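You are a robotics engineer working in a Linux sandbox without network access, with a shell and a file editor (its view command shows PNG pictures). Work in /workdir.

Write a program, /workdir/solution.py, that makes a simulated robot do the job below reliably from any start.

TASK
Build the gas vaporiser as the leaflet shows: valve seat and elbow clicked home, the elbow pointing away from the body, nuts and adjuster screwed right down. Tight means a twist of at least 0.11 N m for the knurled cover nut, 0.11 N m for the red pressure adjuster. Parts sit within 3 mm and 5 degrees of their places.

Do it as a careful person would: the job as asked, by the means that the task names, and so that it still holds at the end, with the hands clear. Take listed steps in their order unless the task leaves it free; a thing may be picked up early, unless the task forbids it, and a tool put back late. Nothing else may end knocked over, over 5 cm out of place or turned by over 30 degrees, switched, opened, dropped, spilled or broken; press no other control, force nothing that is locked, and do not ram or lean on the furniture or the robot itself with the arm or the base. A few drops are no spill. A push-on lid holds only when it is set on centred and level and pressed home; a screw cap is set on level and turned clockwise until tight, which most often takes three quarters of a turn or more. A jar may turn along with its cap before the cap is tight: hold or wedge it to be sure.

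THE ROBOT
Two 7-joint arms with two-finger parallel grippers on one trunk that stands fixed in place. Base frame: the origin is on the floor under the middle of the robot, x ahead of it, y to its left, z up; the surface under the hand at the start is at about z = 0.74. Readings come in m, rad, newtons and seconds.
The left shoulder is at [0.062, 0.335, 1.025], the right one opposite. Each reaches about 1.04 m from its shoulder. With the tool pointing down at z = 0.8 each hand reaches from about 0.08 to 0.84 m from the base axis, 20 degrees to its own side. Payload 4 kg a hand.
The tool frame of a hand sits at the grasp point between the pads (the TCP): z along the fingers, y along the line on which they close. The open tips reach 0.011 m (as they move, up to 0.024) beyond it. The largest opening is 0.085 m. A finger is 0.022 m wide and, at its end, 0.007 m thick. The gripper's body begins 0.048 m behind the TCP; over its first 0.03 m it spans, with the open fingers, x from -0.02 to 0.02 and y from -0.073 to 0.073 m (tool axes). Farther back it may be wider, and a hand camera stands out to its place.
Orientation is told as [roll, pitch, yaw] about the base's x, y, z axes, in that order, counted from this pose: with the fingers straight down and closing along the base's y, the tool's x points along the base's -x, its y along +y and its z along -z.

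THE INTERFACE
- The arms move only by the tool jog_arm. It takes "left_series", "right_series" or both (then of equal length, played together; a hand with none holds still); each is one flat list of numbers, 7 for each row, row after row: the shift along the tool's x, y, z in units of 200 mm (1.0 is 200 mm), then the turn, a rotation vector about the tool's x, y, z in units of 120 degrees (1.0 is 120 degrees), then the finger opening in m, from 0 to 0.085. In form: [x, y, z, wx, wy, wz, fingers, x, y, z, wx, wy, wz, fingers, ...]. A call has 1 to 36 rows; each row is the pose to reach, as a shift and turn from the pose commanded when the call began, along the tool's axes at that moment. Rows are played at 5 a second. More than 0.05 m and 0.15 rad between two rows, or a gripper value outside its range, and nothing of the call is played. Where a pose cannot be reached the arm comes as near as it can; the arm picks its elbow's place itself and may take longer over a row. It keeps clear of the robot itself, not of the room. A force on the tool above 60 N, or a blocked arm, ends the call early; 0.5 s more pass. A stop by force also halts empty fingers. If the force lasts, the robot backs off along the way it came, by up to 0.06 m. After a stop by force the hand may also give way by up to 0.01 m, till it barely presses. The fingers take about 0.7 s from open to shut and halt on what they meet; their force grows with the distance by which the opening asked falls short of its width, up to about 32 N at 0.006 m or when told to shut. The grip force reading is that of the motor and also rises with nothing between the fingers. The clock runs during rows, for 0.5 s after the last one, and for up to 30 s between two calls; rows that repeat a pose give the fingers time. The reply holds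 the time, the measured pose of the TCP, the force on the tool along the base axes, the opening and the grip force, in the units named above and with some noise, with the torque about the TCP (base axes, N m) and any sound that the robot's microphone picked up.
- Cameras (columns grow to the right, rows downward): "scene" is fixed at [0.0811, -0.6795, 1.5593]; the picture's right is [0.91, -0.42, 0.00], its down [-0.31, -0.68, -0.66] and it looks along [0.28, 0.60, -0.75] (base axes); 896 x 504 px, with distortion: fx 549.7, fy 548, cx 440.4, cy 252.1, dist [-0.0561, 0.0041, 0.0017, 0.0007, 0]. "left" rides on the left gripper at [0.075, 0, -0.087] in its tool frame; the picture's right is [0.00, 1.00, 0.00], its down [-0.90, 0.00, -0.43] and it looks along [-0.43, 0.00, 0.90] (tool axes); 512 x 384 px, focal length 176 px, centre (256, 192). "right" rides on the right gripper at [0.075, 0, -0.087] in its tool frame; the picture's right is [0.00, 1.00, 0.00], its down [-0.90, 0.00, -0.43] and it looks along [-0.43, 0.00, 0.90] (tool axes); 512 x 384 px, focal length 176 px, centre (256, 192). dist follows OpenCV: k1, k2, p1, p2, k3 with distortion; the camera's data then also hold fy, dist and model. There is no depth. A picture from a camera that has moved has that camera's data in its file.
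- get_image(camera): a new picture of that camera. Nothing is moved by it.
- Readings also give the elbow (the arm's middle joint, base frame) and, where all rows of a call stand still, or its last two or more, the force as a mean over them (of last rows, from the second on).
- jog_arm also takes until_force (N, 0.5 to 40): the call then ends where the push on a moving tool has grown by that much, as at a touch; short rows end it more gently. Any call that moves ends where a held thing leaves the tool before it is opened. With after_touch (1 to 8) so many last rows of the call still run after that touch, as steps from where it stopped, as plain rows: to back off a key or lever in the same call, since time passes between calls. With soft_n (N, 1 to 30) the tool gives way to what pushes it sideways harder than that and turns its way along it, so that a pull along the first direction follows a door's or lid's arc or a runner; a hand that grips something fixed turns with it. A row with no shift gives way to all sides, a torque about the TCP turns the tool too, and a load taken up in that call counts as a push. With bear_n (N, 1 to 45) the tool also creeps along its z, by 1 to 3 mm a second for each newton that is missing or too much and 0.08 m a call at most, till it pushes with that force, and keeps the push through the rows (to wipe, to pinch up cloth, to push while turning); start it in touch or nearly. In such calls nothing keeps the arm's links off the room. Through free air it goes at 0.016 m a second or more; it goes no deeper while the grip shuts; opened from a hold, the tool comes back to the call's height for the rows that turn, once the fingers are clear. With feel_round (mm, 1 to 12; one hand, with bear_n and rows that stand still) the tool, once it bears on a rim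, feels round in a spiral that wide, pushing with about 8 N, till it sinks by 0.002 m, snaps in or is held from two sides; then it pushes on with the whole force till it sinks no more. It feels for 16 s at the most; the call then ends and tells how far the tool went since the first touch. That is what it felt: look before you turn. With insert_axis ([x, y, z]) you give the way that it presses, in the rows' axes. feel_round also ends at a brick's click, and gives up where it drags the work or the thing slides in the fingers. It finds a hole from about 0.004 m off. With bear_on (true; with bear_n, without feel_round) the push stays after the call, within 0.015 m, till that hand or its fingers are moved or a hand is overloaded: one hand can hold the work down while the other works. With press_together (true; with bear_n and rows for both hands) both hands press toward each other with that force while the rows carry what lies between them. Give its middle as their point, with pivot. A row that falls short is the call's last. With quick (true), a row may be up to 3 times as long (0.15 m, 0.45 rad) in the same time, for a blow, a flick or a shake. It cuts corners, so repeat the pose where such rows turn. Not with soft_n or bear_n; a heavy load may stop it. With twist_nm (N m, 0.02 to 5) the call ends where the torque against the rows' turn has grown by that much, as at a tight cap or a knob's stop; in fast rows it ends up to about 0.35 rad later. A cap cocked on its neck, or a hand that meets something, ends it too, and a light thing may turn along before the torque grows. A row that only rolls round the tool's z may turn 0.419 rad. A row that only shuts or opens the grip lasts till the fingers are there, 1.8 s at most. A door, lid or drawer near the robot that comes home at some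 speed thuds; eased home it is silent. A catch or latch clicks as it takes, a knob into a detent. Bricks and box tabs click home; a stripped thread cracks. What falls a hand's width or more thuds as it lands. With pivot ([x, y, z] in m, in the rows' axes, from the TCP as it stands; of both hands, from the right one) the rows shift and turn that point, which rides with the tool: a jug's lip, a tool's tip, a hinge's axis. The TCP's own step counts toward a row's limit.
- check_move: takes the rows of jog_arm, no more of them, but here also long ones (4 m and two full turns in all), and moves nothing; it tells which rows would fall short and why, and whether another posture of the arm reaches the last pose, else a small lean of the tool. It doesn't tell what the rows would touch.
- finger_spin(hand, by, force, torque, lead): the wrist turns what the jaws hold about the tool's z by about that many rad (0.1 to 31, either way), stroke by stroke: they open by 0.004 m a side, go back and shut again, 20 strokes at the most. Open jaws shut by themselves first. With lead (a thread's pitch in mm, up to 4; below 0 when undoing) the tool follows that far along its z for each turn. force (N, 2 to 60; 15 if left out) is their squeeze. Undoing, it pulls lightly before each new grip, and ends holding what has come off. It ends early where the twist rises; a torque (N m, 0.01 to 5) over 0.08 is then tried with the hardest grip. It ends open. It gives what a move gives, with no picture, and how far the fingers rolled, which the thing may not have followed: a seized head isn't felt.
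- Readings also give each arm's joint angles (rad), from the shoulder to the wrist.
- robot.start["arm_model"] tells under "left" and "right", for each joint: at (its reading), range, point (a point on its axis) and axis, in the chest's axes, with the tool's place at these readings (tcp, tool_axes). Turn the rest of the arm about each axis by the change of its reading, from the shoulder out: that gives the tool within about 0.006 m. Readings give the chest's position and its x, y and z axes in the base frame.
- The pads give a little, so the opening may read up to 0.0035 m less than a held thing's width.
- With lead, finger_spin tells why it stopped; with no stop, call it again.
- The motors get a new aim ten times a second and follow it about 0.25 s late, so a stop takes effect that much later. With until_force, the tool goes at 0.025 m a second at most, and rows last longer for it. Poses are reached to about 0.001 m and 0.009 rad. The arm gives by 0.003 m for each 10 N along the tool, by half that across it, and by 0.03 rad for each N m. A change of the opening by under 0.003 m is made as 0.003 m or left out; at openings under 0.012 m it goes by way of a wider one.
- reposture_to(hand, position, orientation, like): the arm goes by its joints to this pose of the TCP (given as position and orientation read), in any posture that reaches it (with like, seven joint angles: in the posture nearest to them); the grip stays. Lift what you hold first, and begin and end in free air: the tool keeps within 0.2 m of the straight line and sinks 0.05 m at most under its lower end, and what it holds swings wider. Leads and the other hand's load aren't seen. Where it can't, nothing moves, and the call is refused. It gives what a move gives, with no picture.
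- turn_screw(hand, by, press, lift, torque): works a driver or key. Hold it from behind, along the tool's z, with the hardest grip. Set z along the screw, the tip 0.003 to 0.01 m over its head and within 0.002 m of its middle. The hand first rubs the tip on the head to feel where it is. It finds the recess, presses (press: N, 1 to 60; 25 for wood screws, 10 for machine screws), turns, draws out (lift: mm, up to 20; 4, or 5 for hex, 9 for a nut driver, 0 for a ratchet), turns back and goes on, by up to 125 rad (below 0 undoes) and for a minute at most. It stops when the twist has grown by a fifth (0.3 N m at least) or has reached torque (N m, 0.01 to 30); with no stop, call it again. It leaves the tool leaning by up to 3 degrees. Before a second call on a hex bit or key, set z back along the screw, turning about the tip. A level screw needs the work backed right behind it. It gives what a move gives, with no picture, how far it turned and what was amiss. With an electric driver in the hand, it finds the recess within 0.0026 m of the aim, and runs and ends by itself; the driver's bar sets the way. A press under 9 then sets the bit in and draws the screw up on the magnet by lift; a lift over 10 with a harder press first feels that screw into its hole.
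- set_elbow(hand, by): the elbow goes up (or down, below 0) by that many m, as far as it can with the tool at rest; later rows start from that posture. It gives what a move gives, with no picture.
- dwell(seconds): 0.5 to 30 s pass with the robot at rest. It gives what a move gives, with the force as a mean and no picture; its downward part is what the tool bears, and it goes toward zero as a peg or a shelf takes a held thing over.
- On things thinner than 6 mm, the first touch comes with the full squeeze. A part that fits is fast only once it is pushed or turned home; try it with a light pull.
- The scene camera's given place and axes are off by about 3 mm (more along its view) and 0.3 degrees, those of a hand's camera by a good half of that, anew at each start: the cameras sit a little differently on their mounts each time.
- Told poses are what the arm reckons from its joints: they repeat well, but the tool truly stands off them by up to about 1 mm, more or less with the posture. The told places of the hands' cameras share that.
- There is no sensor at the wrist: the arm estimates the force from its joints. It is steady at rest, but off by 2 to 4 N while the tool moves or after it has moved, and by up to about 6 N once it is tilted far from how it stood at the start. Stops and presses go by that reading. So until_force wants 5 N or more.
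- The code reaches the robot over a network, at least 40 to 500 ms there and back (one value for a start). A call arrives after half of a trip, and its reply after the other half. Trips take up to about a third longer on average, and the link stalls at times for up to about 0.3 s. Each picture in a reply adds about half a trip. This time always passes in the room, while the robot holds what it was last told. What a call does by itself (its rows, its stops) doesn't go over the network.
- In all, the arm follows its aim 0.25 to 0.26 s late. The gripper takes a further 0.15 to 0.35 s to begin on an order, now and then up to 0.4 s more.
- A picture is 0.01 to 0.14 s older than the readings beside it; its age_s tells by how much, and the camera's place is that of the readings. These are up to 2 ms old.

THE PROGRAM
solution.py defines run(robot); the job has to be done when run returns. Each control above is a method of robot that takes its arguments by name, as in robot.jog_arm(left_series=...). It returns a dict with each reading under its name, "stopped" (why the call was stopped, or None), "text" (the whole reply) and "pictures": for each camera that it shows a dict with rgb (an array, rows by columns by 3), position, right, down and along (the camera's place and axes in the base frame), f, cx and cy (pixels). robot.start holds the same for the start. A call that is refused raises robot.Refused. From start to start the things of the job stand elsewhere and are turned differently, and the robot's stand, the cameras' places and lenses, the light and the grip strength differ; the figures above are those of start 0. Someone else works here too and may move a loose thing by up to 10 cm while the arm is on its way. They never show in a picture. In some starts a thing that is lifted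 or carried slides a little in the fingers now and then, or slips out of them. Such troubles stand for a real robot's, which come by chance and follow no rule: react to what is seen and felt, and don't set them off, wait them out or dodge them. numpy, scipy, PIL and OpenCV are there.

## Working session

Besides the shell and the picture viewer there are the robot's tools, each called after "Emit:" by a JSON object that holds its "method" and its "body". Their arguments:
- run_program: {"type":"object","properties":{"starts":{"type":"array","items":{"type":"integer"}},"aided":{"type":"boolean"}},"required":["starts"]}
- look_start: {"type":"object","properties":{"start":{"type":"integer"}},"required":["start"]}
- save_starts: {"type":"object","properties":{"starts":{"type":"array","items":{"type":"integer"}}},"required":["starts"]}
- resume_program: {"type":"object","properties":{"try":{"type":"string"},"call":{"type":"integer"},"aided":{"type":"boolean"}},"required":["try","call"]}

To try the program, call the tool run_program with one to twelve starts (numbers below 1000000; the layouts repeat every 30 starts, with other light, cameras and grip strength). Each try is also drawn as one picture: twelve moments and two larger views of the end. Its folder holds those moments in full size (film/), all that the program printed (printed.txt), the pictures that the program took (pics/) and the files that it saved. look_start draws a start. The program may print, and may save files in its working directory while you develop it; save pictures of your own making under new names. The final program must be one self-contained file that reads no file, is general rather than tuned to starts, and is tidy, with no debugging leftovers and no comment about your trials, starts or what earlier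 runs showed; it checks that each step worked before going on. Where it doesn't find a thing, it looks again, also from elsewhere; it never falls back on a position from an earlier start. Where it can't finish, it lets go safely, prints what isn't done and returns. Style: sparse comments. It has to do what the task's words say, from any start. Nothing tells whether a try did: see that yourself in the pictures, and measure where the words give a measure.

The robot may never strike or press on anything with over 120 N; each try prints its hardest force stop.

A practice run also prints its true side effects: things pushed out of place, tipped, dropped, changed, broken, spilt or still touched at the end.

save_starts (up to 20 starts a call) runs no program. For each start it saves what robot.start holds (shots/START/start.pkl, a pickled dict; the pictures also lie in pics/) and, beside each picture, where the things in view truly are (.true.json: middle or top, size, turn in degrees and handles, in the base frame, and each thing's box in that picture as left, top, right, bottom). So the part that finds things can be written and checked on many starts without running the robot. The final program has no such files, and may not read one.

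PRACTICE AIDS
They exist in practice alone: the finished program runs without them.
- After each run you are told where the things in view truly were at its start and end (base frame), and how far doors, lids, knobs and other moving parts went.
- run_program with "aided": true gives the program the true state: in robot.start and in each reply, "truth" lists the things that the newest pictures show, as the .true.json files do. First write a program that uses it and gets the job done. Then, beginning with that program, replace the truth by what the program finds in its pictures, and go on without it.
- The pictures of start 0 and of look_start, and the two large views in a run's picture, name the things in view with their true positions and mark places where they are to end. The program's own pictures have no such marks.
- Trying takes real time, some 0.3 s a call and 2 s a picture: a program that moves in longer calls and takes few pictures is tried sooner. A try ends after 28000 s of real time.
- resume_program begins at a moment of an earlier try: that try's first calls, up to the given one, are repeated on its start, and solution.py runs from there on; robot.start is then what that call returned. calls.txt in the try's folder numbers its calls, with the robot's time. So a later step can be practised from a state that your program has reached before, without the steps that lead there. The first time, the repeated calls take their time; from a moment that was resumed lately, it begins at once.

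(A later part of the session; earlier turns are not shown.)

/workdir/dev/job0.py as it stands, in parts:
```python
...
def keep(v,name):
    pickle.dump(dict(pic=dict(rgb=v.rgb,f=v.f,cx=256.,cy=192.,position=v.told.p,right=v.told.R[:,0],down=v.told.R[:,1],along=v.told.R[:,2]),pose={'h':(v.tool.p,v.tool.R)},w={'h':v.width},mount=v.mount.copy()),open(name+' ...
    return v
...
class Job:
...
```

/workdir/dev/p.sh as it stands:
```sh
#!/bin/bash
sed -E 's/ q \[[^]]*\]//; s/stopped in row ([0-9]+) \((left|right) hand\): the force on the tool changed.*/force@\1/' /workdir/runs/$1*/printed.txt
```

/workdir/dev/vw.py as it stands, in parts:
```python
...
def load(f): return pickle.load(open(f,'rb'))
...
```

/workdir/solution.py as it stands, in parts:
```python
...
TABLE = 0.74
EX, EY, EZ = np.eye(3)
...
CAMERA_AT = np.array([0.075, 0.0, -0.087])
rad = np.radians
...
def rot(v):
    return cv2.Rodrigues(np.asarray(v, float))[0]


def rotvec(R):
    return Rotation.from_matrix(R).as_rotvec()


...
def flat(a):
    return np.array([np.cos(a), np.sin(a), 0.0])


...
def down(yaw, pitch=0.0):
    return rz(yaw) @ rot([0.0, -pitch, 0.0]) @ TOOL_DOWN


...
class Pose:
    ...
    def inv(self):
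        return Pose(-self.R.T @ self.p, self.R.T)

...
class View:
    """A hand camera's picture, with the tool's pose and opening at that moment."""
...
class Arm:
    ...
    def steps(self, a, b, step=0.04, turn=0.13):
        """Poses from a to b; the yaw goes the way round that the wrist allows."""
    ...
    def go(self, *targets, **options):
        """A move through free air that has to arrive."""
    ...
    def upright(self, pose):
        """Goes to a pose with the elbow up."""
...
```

```bash
cd /workdir && bash dev/p.sh 011_start1 | cut -c1-260 | head -130; echo; bash dev/p.sh 011_start0 | cut -c1-230 | head -32; ls -la --time-style=full-iso runs/011_start*/film.png runs/011_start*/pics/000_left.png runs/011_start*/cal_right90.pkl
```

```text
cal right [ 4.36763327e-01 -1.00333037e-04  7.40000000e-01] -90.03149924618711 0.5456932783126831 0.9322779243623571 [0.23 0.17 0.62] [0.22 0.01 0.  ]
cover seen [ 0.4847 -0.2083  0.74  ] [0.484, -0.209, 0.764] 0.63 0.96
 down 26.2 [0.4848, -0.2087, 0.7918] [0.0, 0.002, -1.471] F [0.6, 1.3, 0.9] T [-0.11, 0.11, 0.17] w 0.06 0.2 | 
 grip 28.1 [0.4846, -0.2084, 0.7918] [0.0, 0.002, -1.47] F [-0.5, 0.8, 1.1] T [-0.1, 0.06, 0.07] w 0.044 43.3 | 
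 held [-5.00e-02  0.00e+00  5.18e+01] [-0.1   0.   51.33] 0.71
 hover held [-0.24 -0.21 51.24] 0.73 body [0. 0. 0.] 0.0 0.0
 settled [ 0.19  0.34 59.17]
 lowered 42.0 [0.437, 0.0, 0.8331] [0.0, 0.0, -1.571] F [0.4, 1.5, -0.5] T [-0.42, 0.12, 0.08] w 0.044 43.6 | force@21
  foot [-1.000e-02  2.400e-01  4.177e+01] dF [ 0.3 -0.4  1.8]
 open 44.4 [0.4372, 0.0002, 0.8332] [0.002, 0.0, -1.571] F [-0.1, 1.3, 1.3] T [-0.33, -0.02, 0.08] w 0.0544 0.0 | 
   truth vaporiser body [0.448, -0.004, 0.768] -90.0 0 [0.74, 0.797] in body [ 3.9 11.2 28. ]
   truth black tower cover [0.437, 0.0, 0.806] -90.0 0 [0.781, 0.83] in body [-0.1  0.2 66. ]
nut seen [ 0.3046 -0.182   0.74  ] [0.304, -0.182, 0.746] 0.56 0.98
 down 52.2 [0.3046, -0.1822, 0.7681] [0.0, 0.0, -1.569] F [-0.4, 0.4, 1.3] T [-0.09, -0.08, 0.04] w 0.0365 0.0 | 
 grip 53.8 [0.3046, -0.1822, 0.7681] [0.0, 0.0, -1.569] F [-0.2, 0.4, 1.3] T [-0.08, -0.08, 0.04] w 0.0184 44.2 | 
 held [ 0.17  0.   28.1 ] [-0.13 -0.05 28.3 ] 0.91
 hover held [-0.91  0.14 27.94] 0.79 body [-1.81 -0.86 -0.8 ] 0.81 0.75
 settled [ 46.21 -45.94  58.3 ]
 lowered 62.9 [0.3898, -0.0476, 0.8241] [-0.002, 0.0, 0.106] F [0.9, 1.0, 0.2] T [-0.16, 0.2, 0.02] w 0.0184 43.7 | force@9
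  foot [ 46.12 -45.64  55.8 ] dF [-0.2  0.7 -0.8]
     body [0.447, -0.005, 0.768] -89.0 0 [0.74, 0.797] | nut [0.39, -0.048, 0.803] 29.0 0 [0.796, 0.809]
 stroke 73.5 [0.3902, -0.0479, 0.8232] [0.002, 0.002, 0.105] F [0.9, 1.8, -0.1] T [-0.39, 0.06, 0.04] w 0.028 0.1 | 
     body [0.446, -0.005, 0.768] -90.0 0 [0.74, 0.797] | nut [0.389, -0.047, 0.802] 107.0 0 [0.795, 0.808]
 stroke 82.9 [0.3904, -0.0477, 0.8228] [0.0, -0.002, 0.104] F [1.0, 0.9, -0.1] T [-0.3, 0.0, 0.03] w 0.028 0.1 | 
     body [0.446, -0.005, 0.768] -90.0 0 [0.74, 0.797] | nut [0.389, -0.047, 0.801] -163.0 0 [0.794, 0.807]
 stroke 92.2 [0.3905, -0.0479, 0.8213] [0.002, 0.0, 0.104] F [-0.3, 0.1, -0.1] T [-0.13, 0.08, -0.13] w 0.028 0.0 | 
     body [0.446, -0.005, 0.768] -90.0 0 [0.74, 0.797] | nut [0.388, -0.047, 0.8] -74.0 0 [0.794, 0.807]
 stroke 101.8 [0.3902, -0.0476, 0.8208] [0.002, -0.002, 0.104] F [-0.5, 0.5, -0.4] T [-0.21, 0.21, -0.01] w 0.028 0.1 | 
     body [0.446, -0.005, 0.768] -90.0 0 [0.74, 0.797] | nut [0.389, -0.047, 0.799] 17.0 0 [0.793, 0.806]
 stroke 111.4 [0.3903, -0.0476, 0.8206] [0.002, 0.0, 0.11] F [-0.4, 0.7, -0.1] T [-0.27, 0.03, -0.05] w 0.028 0.0 | 
     body [0.446, -0.005, 0.768] -90.0 0 [0.74, 0.797] | nut [0.389, -0.048, 0.799] 107.0 0 [0.792, 0.805]
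 stroke 121.0 [0.3904, -0.0482, 0.8192] [-0.003, 0.002, 0.106] F [0.1, 1.8, 1.1] T [-0.34, 0.2, 0.21] w 0.028 0.0 | 
     body [0.446, -0.006, 0.768] -90.0 0 [0.74, 0.797] | nut [0.389, -0.048, 0.798] -163.0 0 [0.791, 0.804]
 stroke 130.5 [0.3906, -0.0474, 0.8187] [0.004, 0.0, 0.108] F [1.6, 0.8, 0.9] T [-0.29, 0.33, 0.18] w 0.028 0.1 | 
     body [0.446, -0.005, 0.768] -90.0 0 [0.74, 0.797] | nut [0.389, -0.047, 0.797] -73.0 0 [0.791, 0.804]
 spin 0.11 150.7 [0.389, -0.0483, 0.8177] [-0.002, -0.002, 2.328] F [0.8, 2.0, 0.8] T [-0.38, 0.07, 0.04] w 0.0296 0.1 | fingers rolled: 4.957 / strokes: 3 / stopped: the twist at the wrist rose to the torque asked for
     body [0.446, -0.006, 0.768] -90.0 0 [0.74, 0.797] | nut [0.388, -0.047, 0.797] 20.0 0 [0.79, 0.803]
 spin 0.11 162.6 [0.389, -0.0483, 0.8178] [-0.002, -0.003, 2.295] F [1.1, 0.9, 0.2] T [-0.16, 0.38, 0.05] w 0.0285 0.0 | fingers rolled: 0.035 / strokes: 2 / stopped: the twist at the wrist rose to the torque asked for
     body [0.446, -0.006, 0.768] -90.0 0 [0.74, 0.797] | nut [0.388, -0.047, 0.797] 18.0 0 [0.79, 0.803]
 spin 0.16 174.8 [0.3888, -0.0484, 0.8179] [-0.002, -0.003, 2.168] F [1.0, 1.2, 0.7] T [-0.19, 0.26, -0.14] w 0.0285 0.0 | fingers rolled: 0.035 / strokes: 2 / stopped: the twist at the wrist rose to the torque asked for
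     body [0.446, -0.006, 0.768] -91.0 0 [0.74, 0.797] | nut [0.388, -0.047, 0.797] 12.0 0 [0.79, 0.803]
 spin 0.22 186.9 [0.3885, -0.0485, 0.8179] [-0.002, -0.003, 2.07] F [-0.4, 1.9, -0.2] T [-0.38, -0.21, 0.05] w 0.0285 0.0 | fingers rolled: 0.035 / strokes: 2 / stopped: the twist at the wrist rose to the torque asked for
     body [0.446, -0.007, 0.768] -91.0 0 [0.74, 0.797] | nut [0.388, -0.048, 0.797] 6.0 0 [0.79, 0.803]
 spin 0.3 241.1 [0.3878, -0.0535, 0.8203] [0.0, -0.003, 2.098] F [0.8, 1.4, -0.7] T [-0.28, 0.31, -0.05] w 0.0288 0.1 | fingers rolled: 6.283 / strokes: 7
     body [0.432, 0.002, 0.768] -75.0 0 [0.74, 0.797] | nut [0.387, -0.053, 0.796] 11.0 0 [0.79, 0.803]
    Tz open [0.1, 0.11, 0.1, 0.1]
    Tz shut [0.18, -0.01, 0.16, 0.01]
 hard 0 262.8 [0.3875, -0.0536, 0.8209] [0.0, 0.0, -0.194] F [1.8, 2.2, 1.5] T [-0.08, 0.27, 0.17] w 0.0184 43.7 | 
     body [0.432, 0.002, 0.768] -75.0 0 [0.74, 0.797] | nut [0.387, -0.053, 0.796] 11.0 0 [0.79, 0.803]
    Tz turned [0.11, 0.05, 0.12, 0.17]
 hard 0 270.5 [0.3871, -0.0527, 0.8209] [0.004, 0.002, -0.487] F [-1.7, 3.5, -0.1] T [-0.23, 0.27, 0.24] w 0.0189 43.6 | 
     body [0.442, -0.008, 0.768] -88.0 0 [0.74, 0.797] | nut [0.387, -0.052, 0.796] -2.0 0 [0.79, 0.803]
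    Tz turned [0.21, 0.18, 0.14, 0.11]
 open 276.2 [0.3876, -0.0531, 0.821] [0.002, 0.002, -0.497] F [0.1, 1.7, 0.0] T [-0.37, 0.18, 0.08] w 0.0275 0.1 | 
     body [0.443, -0.008, 0.768] -88.0 0 [0.74, 0.797] | nut [0.387, -0.053, 0.796] -3.0 0 [0.79, 0.803]
    Tz open [0.07, 0.07, 0.08, 0.08]
    Tz shut [0.04, 0.02, 0.05, 0.03]
    Tz borne [0.03, 0.06, 0.07, 0.06]
 hard 8 296.4 [0.3875, -0.051, 0.8207] [0.011, 0.003, -0.784] F [-1.0, 4.8, 6.8] T [0.04, 0.08, 0.3] w 0.0189 44.0 | 
     body [0.452, -0.021, 0.768] -102.0 0 [0.74, 0.797] | nut [0.387, -0.05, 0.796] -18.0 0 [0.79, 0.803]
    Tz turned [0.33, 0.24, 0.22, 0.23]
 hard 8 304.1 [0.3885, -0.0508, 0.8204] [0.005, 0.0, -1.086] F [-0.6, 3.6, 7.4] T [-0.07, 0.08, 0.43] w 0.0189 44.0 | 
     body [0.458, -0.038, 0.768] -117.0 0 [0.74, 0.797] | nut [0.388, -0.05, 0.796] -35.0 0 [0.79, 0.803]
    Tz turned [0.34, 0.4, 0.44, 0.34]
 open 310.4 [0.3884, -0.0509, 0.8203] [0.007, 0.0, -1.084] F [-0.3, 0.7, -0.1] T [-0.1, 0.07, 0.17] w 0.0275 0.0 | 
     body [0.458, -0.038, 0.768] -117.0 0 [0.74, 0.797] | nut [0.388, -0.05, 0.796] -35.0 0 [0.79, 0.803]
    Tz open [0.16, 0.15, 0.17, 0.17]
    Tz shut [0.36, 0.24, 0.29, 0.32]
    Tz borne [0.39, 0.32, 0.33, 0.35]
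 hard 15 330.6 [0.3897, -0.0489, 0.8189] [0.004, 0.005, -1.387] F [-0.4, 1.6, 14.3] T [-0.28, 0.2, 0.3] w 0.0195 44.0 | 
     body [0.46, -0.043, 0.768] -122.0 0 [0.74, 0.797] | nut [0.389, -0.047, 0.796] -42.0 0 [0.79, 0.803]
    Tz turned [0.26, 0.3, 0.29, 0.21]
 hard 15 338.3 [0.3893, -0.0492, 0.8161] [0.002, 0.001, -1.696] F [-2.1, 1.3, 15.5] T [-0.28, 0.26, 0.2] w 0.0195 43.8 | 
     body [0.46, -0.043, 0.768] -122.0 0 [0.74, 0.797] | nut [0.389, -0.047, 0.796] -42.0 0 [0.79, 0.803]
    Tz turned [0.19, 0.16, 0.15, 0.1]
 open 344.7 [0.3893, -0.0493, 0.816] [0.002, 0.001, -1.698] F [0.6, 0.9, 1.2] T [-0.31, 0.23, 0.21] w 0.0285 0.0 | 
     body [0.46, -0.043, 0.768] -122.0 0 [0.74, 0.797] | nut [0.389, -0.047, 0.796] -42.0 0 [0.79, 0.803]
    Tz open [0.19, 0.2, 0.2, 0.19]
adjuster seen [ 0.5732 -0.0348  0.74  ] [0.573, -0.035, 0.751] 0.54 0.72
 down 356.7 [0.5725, -0.0353, 0.774] [-0.002, -0.002, -1.574] F [-0.5, 1.4, 0.1] T [-0.32, 0.14, -0.03] w 0.0424 0.1 | 
 grip 358.1 [0.5728, -0.0351, 0.7745] [-0.002, -0.002, -1.574] F [-0.1, 1.3, 0.2] T [-0.33, 0.17, 0.0] w 0.0256 43.6 | 
 held [ 0.36  0.   34.5 ] [ 0.29 -0.49 34.77] 0.59
 hover held [-0.09 -0.7  34.66] 0.52 body [ 0.49 -1.23  0.28] 0.64 0.22
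 settled [-0.1  -0.14 93.03]
 lowered 371.6 [0.4354, -0.0014, 0.8562] [-0.005, 0.002, 0.117] F [0.7, 2.0, 0.7] T [-0.33, 0.25, -0.05] w 0.0256 44.1 | 
  foot [-0.1  -0.31 81.43] dF [0.8 0.1 0.3]
     body [0.46, -0.043, 0.768] -122.0 0 [0.74, 0.797] | adjuster [0.435, -0.001, 0.833] 131.0 0 [0.822, 0.844]
 stroke 382.3 [0.4355, -0.0015, 0.855] [-0.002, 0.0, 0.115] F [-0.9, 1.8, -0.6] T [-0.29, -0.26, 0.15] w 0.0344 0.0 | 
     body [0.46, -0.043, 0.768] -122.0 0 [0.74, 0.797] | adjuster [0.436, -0.001, 0.801] -152.0 0 [0.79, 0.812]
 stroke 392.5 [0.4358, -0.0019, 0.8529] [0.002, 0.0, 0.113] F [-0.2, 1.2, 1.5] T [-0.4, 0.04, 0.21] w 0.0344 0.1 | 
     body [0.46, -0.043, 0.768] -122.0 0 [0.74, 0.797] | adjuster [0.436, -0.001, 0.801] -152.0 0 [0.79, 0.812]
 stroke 402.4 [0.4358, -0.0017, 0.8528] [0.002, 0.002, 0.115] F [0.7, 1.9, 0.3] T [-0.24, -0.01, 0.04] w 0.0344 0.6 | 
     body [0.466, -0.042, 0.768] -123.0 0 [0.74, 0.797] | adjuster [0.442, -0.001, 0.801] -152.0 0 [0.79, 0.812]
 stroke 412.1 [0.4363, -0.0015, 0.8528] [0.005, -0.003, 0.12] F [-0.8, 0.9, 2.3] T [-0.18, 0.01, 0.04] w 0.0344 0.3 | 
     body [0.471, -0.042, 0.768] -125.0 0 [0.74, 0.797] | adjuster [0.448, 0.0, 0.801] -154.0 0 [0.79, 0.812]
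 spin 0.11 414.8 [0.4358, -0.002, 0.852] [0.0, 0.002, 0.115] F [0.9, 1.6, -1.4] T [-0.25, 0.04, 0.06] w 0.0 35.1 | fingers rolled: 0.0 / strokes: 0 / stopped: the jaws are shut, and hold nothing
     body [0.471, -0.042, 0.768] -125.0 0 [0.74, 0.797] | adjuster [0.448, 0.0, 0.801] -154.0 0 [0.79, 0.812]
 spin 0.11 417.1 [0.4358, -0.002, 0.852] [0.0, 0.002, 0.115] F [0.9, 1.6, -1.3] T [-0.26, 0.03, 0.05] w 0.0 35.5 | fingers rolled: 0.0 / strokes: 0 / stopped: the jaws are shut, and hold nothing
     body [0.471, -0.042, 0.768] -125.0 0 [0.74, 0.797] | adjuster [0.448, 0.0, 0.801] -154.0 0 [0.79, 0.812]
 spin 0.16 419.4 [0.4358, -0.002, 0.852] [0.0, 0.002, 0.115] F [0.9, 1.6, -1.4] T [-0.25, 0.04, 0.05] w 0.0 35.0 | fingers rolled: 0.0 / strokes: 0 / stopped: the jaws are shut, and hold nothing
     body [0.471, -0.042, 0.768] -125.0 0 [0.74, 0.797] | adjuster [0.448, 0.0, 0.801] -154.0 0 [0.79, 0.812]
 spin 0.22 421.7 [0.4358, -0.002, 0.852] [0.0, 0.002, 0.115] F [0.9, 1.7, -1.5] T [-0.27, 0.04, 0.06] w 0.0 35.0 | fingers rolled: 0.0 / strokes: 0 / stopped: the jaws are shut, and hold nothing
     body [0.471, -0.042, 0.768] -125.0 0 [0.74, 0.797] | adjuster [0.448, 0.0, 0.801] -154.0 0 [0.79, 0.812]
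 spin 0.3 424.0 [0.4358, -0.002, 0.852] [0.0, 0.002, 0.115] F [0.9, 1.6, -1.4] T [-0.26, 0.04, 0.05] w 0.0 35.4 | fingers rolled: 0.0 / strokes: 0 / stopped: the jaws are shut, and hold nothing
     body [0.471, -0.042, 0.768] -125.0 0 [0.74, 0.797] | adjuster [0.448, 0.0, 0.801] -154.0 0 [0.79, 0.812]
    Tz open [0.05, 0.05, 0.06, 0.06]
    Tz shut [0.04, 0.05, 0.06, 0.05]
 hard 0 437.9 [0.4357, -0.0017, 0.8522] [0.0, 0.002, -0.18] F [0.5, 0.4, -0.8] T [-0.15, -0.07, 0.01] w 0.0 35.8 | 
     body [0.471, -0.042, 0.768] -125.0 0 [0.74, 0.797] | adjuster [0.448, 0.0, 0.801] -154.0 0 [0.79, 0.812]
    Tz turned [0.01, 0.02, 0.01, 0.02]
 hard 0 445.6 [0.4356, -0.0016, 0.8521] [-0.002, 0.002, -0.483] F [-0.4, 1.0, 0.8] T [-0.29, -0.09, 0.14] w 0.0 35.5 | 
     body [0.471, -0.042, 0.768] -125.0 0 [0.74, 0.797] | adjuster [0.448, 0.0, 0.801] -154.0 0 [0.79, 0.812]
    Tz turned [0.12, 0.13, 0.13, 0.13]
 open 451.7 [0.4356, -0.0017, 0.852] [-0.004, 0.002, -0.483] F [-0.4, 1.0, 0.8] T [-0.29, -0.09, 0.12] w 0.0339 0.0 | 
     body [0.471, -0.042, 0.768] -125.0 0 [0.74, 0.797] | adjuster [0.448, 0.0, 0.801] -154.0 0 [0.79, 0.812]
    Tz open [0.14, 0.13, 0.13, 0.13]
    Tz shut [0.13, 0.12, 0.13, 0.11]
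    Tz borne [-0.01, -0.01, 0.0, -0.01]
 hard 8 472.1 [0.4358, 0.0001, 0.8356] [0.007, 0.0, -0.777] F [-1.0, 2.7, 6.5] T [-0.03, -0.06, -0.06] w 0.0 35.0 | 
     body [0.471, -0.042, 0.768] -125.0 0 [0.74, 0.797] | adjuster [0.449, -0.001, 0.801] -171.0 3 [0.789, 0.813]
    Tz turned [-0.06, -0.07, -0.07, -0.05]
 hard 8 479.8 [0.4354, 0.001, 0.8356] [0.004, -0.002, -1.082] F [-0.9, 2.0, 8.7] T [-0.14, 0.18, 0.04] w 0.0 35.0 | 
     body [0.471, -0.042, 0.768] -125.0 0 [0.74, 0.797] | adjuster [0.448, -0.002, 0.802] -173.0 7 [0.789, 0.815]
    Tz turned [0.04, 0.04, 0.04, 0.04]
 open 486.6 [0.4354, 0.0009, 0.8358] [0.004, -0.002, -1.082] F [0.0, 0.8, 0.4] T [-0.27, 0.19, 0.1] w 0.0339 0.1 | 
     body [0.471, -0.043, 0.768] -125.0 0 [0.74, 0.797] | adjuster [0.458, 0.004, 0.801] -173.0 0 [0.79, 0.812]
    Tz open [0.08, 0.1, 0.1, 0.1]
    Tz shut [0.0, 0.0, 0.0, 0.01]
    Tz borne [-0.07, 0.16, 0.17, 0.17]
 hard 15 506.7 [0.4375, 0.0021, 0.8136] [0.005, -0.002, -1.381] F [0.3, -1.4, 14.0] T [0.01, 0.12, -0.04] w 0.0 33.6 | 

cal right [ 0.48887092 -0.02138295  0.74      ] 177.9843256110345 0.6332882642745972 0.8271276595744681 [-1.8   1.14 -1.06] [0.14 0.07 0.05]
1 [ 0.49993594 -0.42082758  0.74      ] -122.07234383758332 0.27441540360450745 0.7440758293838863
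-1 [ 0.50204883 -0.42236589  0.74      ] -124.538589902922 0.1750551164150238 0.30985915492957744
pick 0.2942637596673434 -21.47719335698633 place 0.716818322719933 [ 0.50626046 -0.42537348  0.7694088 ]
 above 35.4 [0.4884, -0.4142, 0.8053] [-0.002, -0.524, -0.559] F [1.1, -1.1, 1.0] T [0.21, -0.02, 0.26] w 0.0705 0.1 | 
 down 37.8 [0.4881, -0.4145, 0.7642] [-0.004, -0.522, -0.559] F [1.9, -1.1, 1.0] T [0.17, 0.3, 0.1] w 0.0699 0.1 | 
 grip 39.5 [0.4881, -0.4144, 0.7645] [-0.003, -0.523, -0.559] F [1.7, -0.8, 1.1] T [0.12, 0.28, 0.09] w 0.0491 31.1 | 
     body [0.485, -0.033, 0.768] 178.0 0 [0.74, 0.797] | elbow [0.5, -0.422, 0.751] -121.0 90 [0.734, 0.768]
place 0.36996291062259545 -126.47719335698632
 turned 46.6 [0.485, -0.4274, 0.8094] [-0.002, 1.049, -2.393] F [0.9, -0.1, -1.0] T [0.04, -0.13, 0.15] w 0.0489 30.4 | 
     body [0.485, -0.033, 0.768] 178.0 0 [0.74, 0.797] | elbow [0.494, -0.419, 0.795] 123.0 5 [0.778, 0.812]
 set 49.9 [0.4847, -0.4275, 0.7713] [0.0, 1.047, -2.389] F [1.7, -1.8, -0.3] T [0.12, 0.04, 0.35] w 0.0489 30.2 | force@6
     body [0.485, -0.033, 0.768] 178.0 0 [0.74, 0.797] | elbow [0.494, -0.419, 0.757] 123.0 5 [0.74, 0.774]
    stood body [0.485, -0.033, 0.768] 178.0 0 [0.74, 0.797] | elbow [0.494, -0.42, 0.756] 121.0 0 [0.74, 0.772]
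 look 55.9 [0.5008, -0.5032, 0.8225] [-0.002, 0.005, -1.578] F [0.8, -1.0, 0.5] T [0.16, -0.03, 0.36] w 0.0437 0.1 | 
standing [ 0.49899297 -0.42918935  0.74      ] 121.24340284456231 0.3883068263530731 0.8022598870056498
 grip 64.8 [0.4988, -0.4292, 0.7773] [-0.002, 0.0, 2.115] F [0.4, -2.1, 0.4] T [0.11, 0.08, 0.41] w 0.026 31.6 | 
 hover held [-0.19 -0.58 37.49] 0.6 body [ 0.08  0.25 -0.31] 0.01 0.82
 settled [8.221e+01 4.000e-02 3.950e+01]
 lowered 76.6 [0.407, -0.0179, 0.803] [0.005, 0.002, 3.11] F [1.2, -0.8, 1.6] T [-0.22, 0.07, 0.38] w 0.026 32.0 | force@20
  foot [81.85 -0.27 25.7 ] dF [0.4 0.6 1.2]
     body [0.485, -0.033, 0.768] 178.0 0 [0.74, 0.797] | elbow [0.396, -0.018, 0.782] 178.0 0 [0.765, 0.798]
 bear 10 80.2 [0.4071, -0.0179, 0.8028] [0.002, 0.0, 3.11] F [-0.8, -3.0, 11.2] T [-0.18, 0.18, 0.37] w 0.026 32.3 | 
[81.82 -0.39 25.5 ]
     body [0.485, -0.033, 0.768] 178.0 0 [0.74, 0.797] | elbow [0.396, -0.018, 0.781] 178.0 0 [0.765, 0.797]
 bear 15 82.7 [0.4071, -0.0178, 0.8027] [0.002, 0.0, 3.11] F [-1.5, -3.8, 15.0] T [-0.21, 0.21, 0.38] w 0.026 31.7 | 
[81.82 -0.48 25.4 ]
     body [0.485, -0.033, 0.768] 178.0 0 [0.74, 0.797] | elbow [0.396, -0.018, 0.781] 178.0 0 [0.765, 0.797]
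 bear 20 85.1 [0.4071, -0.0178, 0.8026] [0.002, 0.002, 3.11] F [-2.6, -4.8, 19.2] T [-0.24, 0.21, 0.38] w 0.026 32.0 | 
[81.75 -0.49 25.3 ]
     body [0.485, -0.033, 0.768] 178.0 0 [0.74, 0.797] | elbow [0.396, -0.017, 0.781] 178.0 0 [0.765, 0.797]
 bear 25 87.6 [0.4072, -0.0179, 0.8016] [0.003, 0.002, 3.109] F [-5.0, -6.0, 23.9] T [-0.32, 0.03, 0.34] w 0.026 31.4 | heard: snap
-rw-r--r-- 1 agent agent  590615 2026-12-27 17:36:18.546659886 +0000 runs/011_start0/cal_right90.pkl
-rw-r--r-- 1 agent agent 1437344 1970-01-01 00:00:00.000000000 +0000 runs/011_start0/film.png
-rw-r--r-- 1 agent agent  283337 1970-01-01 00:00:00.000000000 +0000 runs/011_start0/pics/000_left.png
-rw-r--r-- 1 agent agent  590615 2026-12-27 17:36:16.629804490 +0000 runs/011_start1/cal_right90.pkl
-rw-r--r-- 1 agent agent 1469601 1970-01-01 00:00:00.000000000 +0000 runs/011_start1/film.png
-rw-r--r-- 1 agent agent  266336 1970-01-01 00:00:00.000000000 +0000 runs/011_start1/pics/000_left.png
-rw-r--r-- 1 agent agent  590615 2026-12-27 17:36:16.865676146 +0000 runs/011_start3/cal_right90.pkl
-rw-r--r-- 1 agent agent 1238378 1970-01-01 00:00:00.000000000 +0000 runs/011_start3/film.png
-rw-r--r-- 1 agent agent  273159 1970-01-01 00:00:00.000000000 +0000 runs/011_start3/pics/000_left.png
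```

```bash
cd /workdir && python - <<'EOF'
import pickle,numpy as np
d=pickle.load(open('shots/0/start.pkl','rb'))
print(d.keys())
for h in ('left','right'):
    m=d['arm_model'][h]
    for k,v in m.items(): print(h,k,np.round(v,3).tolist() if not isinstance(v,str) else v)
import glob
for s in range(20):
    d=pickle.load(open(f'shots/{s}/start.pkl','rb'))
    print(s,d['chest position'],np.round(d['chest axes'][0],3),d['left_position'],d['right_position'],d['left_elbow'],d['right_elbow'])
EOF
cat > dev/e9.py <<'EOF'
import time
def run(robot):
    s=Job(robot); L,R=s.left,s.right
    L.upright(Pose([0.35,0.45,1.0],down(rad(90))))
    R.upright(Pose([0.45,-0.35,0.9],down(rad(-90)))); a=R
    def check(poses):
        base,series=a.aim.inv(),[]
        for pose in poses:
            row=base@pose; series+=[*(row.p/0.2),*(rotvec(row.R)/rad(120)),0.05]
        t=time.time(); r=robot.check_move(right_series=[float(v) for v in series]); return r,time.time()-t
    for d in range(0,360,45):
        u=flat(rad(d)); th=rad(30)
        z=-np.cos(th)*EZ-np.sin(th)*u; x=-np.sin(th)*EZ+np.cos(th)*u
        pick=Pose([0.45,-0.35,0.765],np.c_[x,np.cross(z,x),z])
        place=Pose(pick.p,rot(np.cross(u,EZ)*np.pi/2)@pick.R)
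        P=a.steps(a.aim,pick,0.1,0.5); Q=a.steps(pick,place,0.1,0.5)
        r,t=check(P+Q); print(d,len(P),len(Q),round(t,2),{k:v for k,v in r.items() if k!='pictures'})
EOF
cat src/[a-d]_*.py dev/job0.py dev/e9.py > solution.py
```

```text
dict_keys(['stopped', 'text', 'time', 'left_position', 'left_orientation', 'left_contact_force', 'left_ft_torque', 'left_width', 'left_grip_force', 'left_joint angles', 'left_elbow', 'right_position', 'right_orientation', 'right_contact_force', 'right_ft_torque', 'right_width', 'right_grip_force', 'right_joint angles', 'right_elbow', 'chest position', 'chest axes', 'pictures', 'arm_model'])
left at [0.357, 0.398, -0.341, 1.234, 0.128, 1.531, 2.462]
left range [[-3.054, 3.054], [-2.199, 2.199], [-3.054, 3.054], [0.035, 2.531], [-3.054, 3.054], [-2.042, 2.042], [-3.054, 3.054]]
left point [[0.06, 0.33, -0.128], [0.062, 0.335, 0.0], [0.14, 0.312, 0.194], [0.213, 0.279, 0.389], [0.371, 0.144, 0.381], [0.453, 0.077, 0.377], [0.453, 0.077, 0.209]]
left axis [[0.0, 0.0, -1.0], [0.349, 0.937, 0.0], [0.363, -0.135, 0.922], [0.618, 0.775, -0.13], [0.778, -0.627, -0.04], [0.627, 0.779, -0.002], [-0.001, -0.001, -1.0]]Traceback (most recent call last):
  File "<stdin>", line 6, in <module>
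    return _wrapfunc(a, 'round', decimals=decimals, out=out)
    return _wrapit(obj, method, *args, **kwds)
    result = getattr(arr, method)(*args, **kwds)
numpy._core._exceptions._UFuncOutputCastingError: Cannot cast ufunc 'multiply' output from dtype('float64') to dtype('bool') with casting rule 'same_kind'
```

Emit:
{"method": "run_program", "body": {"starts": [0], "aided": true}}

```text
start 0: the program ran to its end; ended at 18 s after 10 calls; force stops 0; side effects: none; picture: runs/012_start0/film.png
truly, at the start (base frame, m): vaporiser body middle [0.485, -0.033, 0.768], turned 178.0 degrees; bronze filter thimble middle [0.462, 0.238, 0.751], turned -157.0 degrees; valve rocker middle [0.517, 0.137, 0.745], turned 85.0 degrees; orange bossed diaphragm middle [0.327, 0.125, 0.749], turned -73.0 degrees; blue main spring middle [0.506, 0.263, 0.755], turned 131.0 degrees; nylon spring seat middle [0.34, 0.285, 0.747], turned -82.0 degrees; black tower cover middle [0.514, -0.27, 0.764], turned -84.0 degrees; brass valve seat middle [0.544, 0.191, 0.748], turned -170.0 degrees; knurled cover nut middle [0.258, -0.066, 0.746], turned 60.0 degrees; knurled cover nut middle [0.292, -0.252, 0.746], turned 112.0 degrees; knurled cover nut middle [0.377, -0.206, 0.746], turned -146.0 degrees; knurled cover nut middle [0.362, -0.435, 0.746], turned 117.0 degrees; red pressure adjuster middle [0.492, -0.163, 0.751], turned -43.0 degrees; green outlet elbow middle [0.5, -0.421, 0.751], turned -121.0 degrees; vaporiser leaflet middle [0.703, -0.13, 0.873], turned -89.0 degrees
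truly, at the end (base frame, m): vaporiser body middle [0.485, -0.033, 0.768], turned 178.0 degrees; bronze filter thimble middle [0.462, 0.238, 0.751], turned -157.0 degrees; valve rocker middle [0.517, 0.137, 0.745], turned 85.0 degrees; orange bossed diaphragm middle [0.327, 0.125, 0.749], turned -73.0 degrees; blue main spring middle [0.506, 0.263, 0.755], turned 131.0 degrees; nylon spring seat middle [0.34, 0.285, 0.747], turned -82.0 degrees; black tower cover middle [0.514, -0.27, 0.764], turned -84.0 degrees; brass valve seat middle [0.544, 0.191, 0.748], turned -170.0 degrees; knurled cover nut middle [0.258, -0.066, 0.746], turned 60.0 degrees; knurled cover nut middle [0.292, -0.252, 0.746], turned 112.0 degrees; knurled cover nut middle [0.377, -0.206, 0.746], turned -146.0 degrees; knurled cover nut middle [0.362, -0.435, 0.746], turned 117.0 degrees; red pressure adjuster middle [0.492, -0.163, 0.751], turned -43.0 degrees; green outlet elbow middle [0.5, -0.421, 0.751], turned -121.0 degrees; vaporiser leaflet middle [0.703, -0.13, 0.873], turned -89.0 degrees
 0.768]}, {'name': 'vaporiser leaflet', 'centre': [0.703, -0.13, 0.873], 'size': [0.42, 0.193, 0.265], 'yaw': -89.0, 'tilt': 0, 'foot_top_z': [0.74, 1.005]}]}
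315 5 4 0.16 {'stopped': None, 'text': 'every row is in reach', 'every row is in reach': '', 'truth': [{'name': 'vaporiser body', 'centre': [0.485, -0.033, 0.768], 'size': [0.186, 0.139, 0.057], 'yaw': 178.0, 'tilt': 0, 'foot_top_z': [0.74, 0.797]}, {'name': 'bronze filter thimble', 'centre': [0.462, 0.238, 0.751], 'size': [0.016, 0.016, 0.023], 'yaw': -157.0, 'tilt': 0, 'foot_top_z': [0.74, 0.763]}, {'name': 'valve rocker', 'centre': [0.517, 0.137, 0.745], 'size': [0.055, 0.026, 0.011], 'yaw': 85.0, 'tilt': 0, 'foot_top_z': [0.74, 0.751]}, {'name': 'orange bossed diaphragm', 'centre': [0.327, 0.125, 0.749], 'size': [0.104, 0.104, 0.017], 'yaw': -73.0, 'tilt': 0, 'foot_top_z': [0.74, 0.757]}, {'name': 'blue main spring', 'centre': [0.506, 0.263, 0.755], 'size': [0.026, 0.026, 0.03], 'yaw': 131.0, 'tilt': 0, 'foot_top_z': [0.74, 0.77]}, {'name': 'nylon spring seat', 'centre': [0.34, 0.285, 0.747], 'size': [0.027, 0.027, 0.014], 'yaw': -82.0, 'tilt': 0, 'foot_top_z': [0.74, 0.754]}, {'name': 'black tower cover', 'centre': [0.514, -0.27, 0.764], 'size': [0.116, 0.116, 0.049], 'yaw': -84.0, 'tilt': 0, 'foot_top_z': [0.74, 0.789]}, {'name': 'brass valve seat', 'centre': [0.544, 0.191, 0.748], 'size': [0.016, 0.016, 0.016], 'yaw': -170.0, 'tilt': 0, 'foot_top_z': [0.74, 0.756]}, {'name': 'knurled cover nut', 'centre': [0.258, -0.066, 0.746], 'size': [0.02, 0.02, 0.013], 'yaw': 60.0, 'tilt': 0, 'foot_top_z': [0.74, 0.753]}, {'name': 'knurled cover nut', 'centre': [0.292, -0.252, 0.746], 'size': [0.02, 0.02, 0.013], 'yaw': 112.0, 'tilt': 0, 'foot_top_z': [0.74, 0.753]}, {'name': 'knurled cover nut', 'centre': [0.377, -0.206, 0.746], 'size': [0.02, 0.02, 0.013], 'yaw': -146.0, 'tilt': 0, 'foot_top_z': [0.74, 0.753]}, {'name': 'knurled cover nut', 'centre': [0.362, -0.435, 0.746],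 'size': [0.02, 0.02, 0.013], 'yaw': 117.0, 'tilt': 0, 'foot_top_z': [0.74, 0.753]}, {'name': 'red pressure adjuster', 'centre': [0.492, -0.163, 0.751], 'size': [0.026, 0.026, 0.022], 'yaw': -43.0, 'tilt': 0, 'foot_top_z': [0.74, 0.762]}, {'name': 'green outlet elbow', 'centre': [0.5, -0.421, 0.751], 'size': [0.049, 0.026, 0.032], 'yaw': -121.0, 'tilt': 90, 'foot_top_z': [0.734, 0.768]}, {'name': 'vaporiser leaflet', 'centre': [0.703, -0.13, 0.873], 'size': [0.42, 0.193, 0.265], 'yaw': -89.0, 'tilt': 0, 'foot_top_z': [0.74, 1.005]}]}
```

```bash
cd /workdir && cut -c1-900 runs/012_start0/printed.txt; tail -5 runs/012_start0/calls.txt | cut -c1-200
```

```text
0 4 4 0.69 {'stopped': None, 'text': 'right hand would fall short: row 7, 8 (row 7: joint 4 at its end (1 is at the shoulder); short by 0.0 m and 0.14 rad; no clear posture reaches the last pose from here; it does with the tool turned by [0.262, 0.0, 0.454] rad about the base axes)', 'right hand would fall short': 'row 7, 8 (row 7: joint 4 at its end (1 is at the shoulder); short by 0.0 m and 0.14 rad; no clear posture reaches the last pose from here; it does with the tool turned by [0.262, 0.0, 0.454] rad about the base axes)', 'truth': [{'name': 'vaporiser body', 'centre': [0.485, -0.033, 0.768], 'size': [0.186, 0.139, 0.057], 'yaw': 178.0, 'tilt': 0, 'foot_top_z': [0.74, 0.797]}, {'name': 'bronze filter thimble', 'centre': [0.462, 0.238, 0.751], 'size': [0.016, 0.016, 0.023], 'yaw': -157.0, 'tilt': 0, 'foot_top_z': [0.74, 0.763]}, {'name': 'valve rocker', 'centre': [0.517, 0.137, 0.74
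45 2 4 0.1 {'stopped': None, 'text': 'every row is in reach', 'every row is in reach': '', 'truth': [{'name': 'vaporiser body', 'centre': [0.485, -0.033, 0.768], 'size': [0.186, 0.139, 0.057], 'yaw': 178.0, 'tilt': 0, 'foot_top_z': [0.74, 0.797]}, {'name': 'bronze filter thimble', 'centre': [0.462, 0.238, 0.751], 'size': [0.016, 0.016, 0.023], 'yaw': -157.0, 'tilt': 0, 'foot_top_z': [0.74, 0.763]}, {'name': 'valve rocker', 'centre': [0.517, 0.137, 0.745], 'size': [0.055, 0.026, 0.011], 'yaw': 85.0, 'tilt': 0, 'foot_top_z': [0.74, 0.751]}, {'name': 'orange bossed diaphragm', 'centre': [0.327, 0.125, 0.749], 'size': [0.104, 0.104, 0.017], 'yaw': -73.0, 'tilt': 0, 'foot_top_z': [0.74, 0.757]}, {'name': 'blue main spring', 'centre': [0.506, 0.263, 0.755], 'size': [0.026, 0.026, 0.03], 'yaw': 131.0, 'tilt': 0, 'foot_top_z': [0.74, 0.77]}, {'name': 'nylon spring seat', 'centre': [0.34, 0.285, 
90 2 4 0.11 {'stopped': None, 'text': 'every row is in reach', 'every row is in reach': '', 'truth': [{'name': 'vaporiser body', 'centre': [0.485, -0.033, 0.768], 'size': [0.186, 0.139, 0.057], 'yaw': 178.0, 'tilt': 0, 'foot_top_z': [0.74, 0.797]}, {'name': 'bronze filter thimble', 'centre': [0.462, 0.238, 0.751], 'size': [0.016, 0.016, 0.023], 'yaw': -157.0, 'tilt': 0, 'foot_top_z': [0.74, 0.763]}, {'name': 'valve rocker', 'centre': [0.517, 0.137, 0.745], 'size': [0.055, 0.026, 0.011], 'yaw': 85.0, 'tilt': 0, 'foot_top_z': [0.74, 0.751]}, {'name': 'orange bossed diaphragm', 'centre': [0.327, 0.125, 0.749], 'size': [0.104, 0.104, 0.017], 'yaw': -73.0, 'tilt': 0, 'foot_top_z': [0.74, 0.757]}, {'name': 'blue main spring', 'centre': [0.506, 0.263, 0.755], 'size': [0.026, 0.026, 0.03], 'yaw': 131.0, 'tilt': 0, 'foot_top_z': [0.74, 0.77]}, {'name': 'nylon spring seat', 'centre': [0.34, 0.285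,
135 2 4 0.12 {'stopped': None, 'text': 'every row is in reach', 'every row is in reach': '', 'truth': [{'name': 'vaporiser body', 'centre': [0.485, -0.033, 0.768], 'size': [0.186, 0.139, 0.057], 'yaw': 178.0, 'tilt': 0, 'foot_top_z': [0.74, 0.797]}, {'name': 'bronze filter thimble', 'centre': [0.462, 0.238, 0.751], 'size': [0.016, 0.016, 0.023], 'yaw': -157.0, 'tilt': 0, 'foot_top_z': [0.74, 0.763]}, {'name': 'valve rocker', 'centre': [0.517, 0.137, 0.745], 'size': [0.055, 0.026, 0.011], 'yaw': 85.0, 'tilt': 0, 'foot_top_z': [0.74, 0.751]}, {'name': 'orange bossed diaphragm', 'centre': [0.327, 0.125, 0.749], 'size': [0.104, 0.104, 0.017], 'yaw': -73.0, 'tilt': 0, 'foot_top_z': [0.74, 0.757]}, {'name': 'blue main spring', 'centre': [0.506, 0.263, 0.755], 'size': [0.026, 0.026, 0.03], 'yaw': 131.0, 'tilt': 0, 'foot_top_z': [0.74, 0.77]}, {'name': 'nylon spring seat', 'centre': [0.34, 0.285
180 10 4 1.16 {'stopped': None, 'text': 'right hand would fall short: row 7, 8 (row 7: joint 7 at its end (1 is at the shoulder); short by 0.001 m and 0.419 rad; another posture of the arm reaches the last pose)', 'right hand would fall short': 'row 7, 8 (row 7: joint 7 at its end (1 is at the shoulder); short by 0.001 m and 0.419 rad; another posture of the arm reaches the last pose)', 'truth': [{'name': 'vaporiser body', 'centre': [0.485, -0.033, 0.768], 'size': [0.186, 0.139, 0.057], 'yaw': 178.0, 'tilt': 0, 'foot_top_z': [0.74, 0.797]}, {'name': 'bronze filter thimble', 'centre': [0.462, 0.238, 0.751], 'size': [0.016, 0.016, 0.023], 'yaw': -157.0, 'tilt': 0, 'foot_top_z': [0.74, 0.763]}, {'name': 'valve rocker', 'centre': [0.517, 0.137, 0.745], 'size': [0.055, 0.026, 0.011], 'yaw': 85.0, 'tilt': 0, 'foot_top_z': [0.74, 0.751]}, {'name': 'orange bossed diaphragm', 'centre': [0.327,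 0.
225 8 4 1.05 {'stopped': None, 'text': 'right hand would fall short: row 7, 8 (row 7: joint 7 at its end (1 is at the shoulder); short by 0.001 m and 0.367 rad; another posture of the arm reaches the last pose)', 'right hand would fall short': 'row 7, 8 (row 7: joint 7 at its end (1 is at the shoulder); short by 0.001 m and 0.367 rad; another posture of the arm reaches the last pose)', 'truth': [{'name': 'vaporiser body', 'centre': [0.485, -0.033, 0.768], 'size': [0.186, 0.139, 0.057], 'yaw': 178.0, 'tilt': 0, 'foot_top_z': [0.74, 0.797]}, {'name': 'bronze filter thimble', 'centre': [0.462, 0.238, 0.751], 'size': [0.016, 0.016, 0.023], 'yaw': -157.0, 'tilt': 0, 'foot_top_z': [0.74, 0.763]}, {'name': 'valve rocker', 'centre': [0.517, 0.137, 0.745], 'size': [0.055, 0.026, 0.011], 'yaw': 85.0, 'tilt': 0, 'foot_top_z': [0.74, 0.751]}, {'name': 'orange bossed diaphragm', 'centre': [0.327, 0.1
270 7 4 0.13 {'stopped': None, 'text': 'every row is in reach', 'every row is in reach': '', 'truth': [{'name': 'vaporiser body', 'centre': [0.485, -0.033, 0.768], 'size': [0.186, 0.139, 0.057], 'yaw': 178.0, 'tilt': 0, 'foot_top_z': [0.74, 0.797]}, {'name': 'bronze filter thimble', 'centre': [0.462, 0.238, 0.751], 'size': [0.016, 0.016, 0.023], 'yaw': -157.0, 'tilt': 0, 'foot_top_z': [0.74, 0.763]}, {'name': 'valve rocker', 'centre': [0.517, 0.137, 0.745], 'size': [0.055, 0.026, 0.011], 'yaw': 85.0, 'tilt': 0, 'foot_top_z': [0.74, 0.751]}, {'name': 'orange bossed diaphragm', 'centre': [0.327, 0.125, 0.749], 'size': [0.104, 0.104, 0.017], 'yaw': -73.0, 'tilt': 0, 'foot_top_z': [0.74, 0.757]}, {'name': 'blue main spring', 'centre': [0.506, 0.263, 0.755], 'size': [0.026, 0.026, 0.03], 'yaw': 131.0, 'tilt': 0, 'foot_top_z': [0.74, 0.77]}, {'name': 'nylon spring seat', 'centre': [0.34, 0.285
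315 5 4 0.16 {'stopped': None, 'text': 'every row is in reach', 'every row is in reach': '', 'truth': [{'name': 'vaporiser body', 'centre': [0.485, -0.033, 0.768], 'size': [0.186, 0.139, 0.057], 'yaw': 178.0, 'tilt': 0, 'foot_top_z': [0.74, 0.797]}, {'name': 'bronze filter thimble', 'centre': [0.462, 0.238, 0.751], 'size': [0.016, 0.016, 0.023], 'yaw': -157.0, 'tilt': 0, 'foot_top_z': [0.74, 0.763]}, {'name': 'valve rocker', 'centre': [0.517, 0.137, 0.745], 'size': [0.055, 0.026, 0.011], 'yaw': 85.0, 'tilt': 0, 'foot_top_z': [0.74, 0.751]}, {'name': 'orange bossed diaphragm', 'centre': [0.327, 0.125, 0.749], 'size': [0.104, 0.104, 0.017], 'yaw': -73.0, 'tilt': 0, 'foot_top_z': [0.74, 0.757]}, {'name': 'blue main spring', 'centre': [0.506, 0.263, 0.755], 'size': [0.026, 0.026, 0.03], 'yaw': 131.0, 'tilt': 0, 'foot_top_z': [0.74, 0.77]}, {'name': 'nylon spring seat', 'centre': [0.34, 0.285
6 16.8 s check_move
7 17.1 s check_move
8 17.3 s check_move
9 17.4 s check_move
10 17.6 s check_move
```

```bash
cd /workdir && cat > dev/e10.py <<'EOF'
def run(robot):
    s=Job(robot); L,R=s.left,s.right
    json.dump(robot.start['truth'],open('truth0.json','w'))
    for a in (L,R): a.upright(Pose([0.35,a.side*0.45,1.0],down(a.side*rad(90))))
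    for a in (R,L):
        Rr=down(a.side*rad(90))
        for i,y in enumerate((0.4,0.2,0.0)):
            a.go(Pose(np.array([0.43,a.side*y,TABLE+0.26])-Rr@CAMERA_AT,Rr))
            r=robot.get_image(camera=a.name)
            keep(View(r['pictures'][a.name],a.tool,a.width,a.mount),f'sv_{a.name}{i}'); json.dump(r['truth'],open(f'sv_{a.name}{i}.json','w'))
        a.go(Pose([0.35,a.side*0.45,1.0],Rr))
EOF
cat src/[a-d]_*.py dev/job0.py dev/e10.py > solution.py
```

```text
(no output)
```

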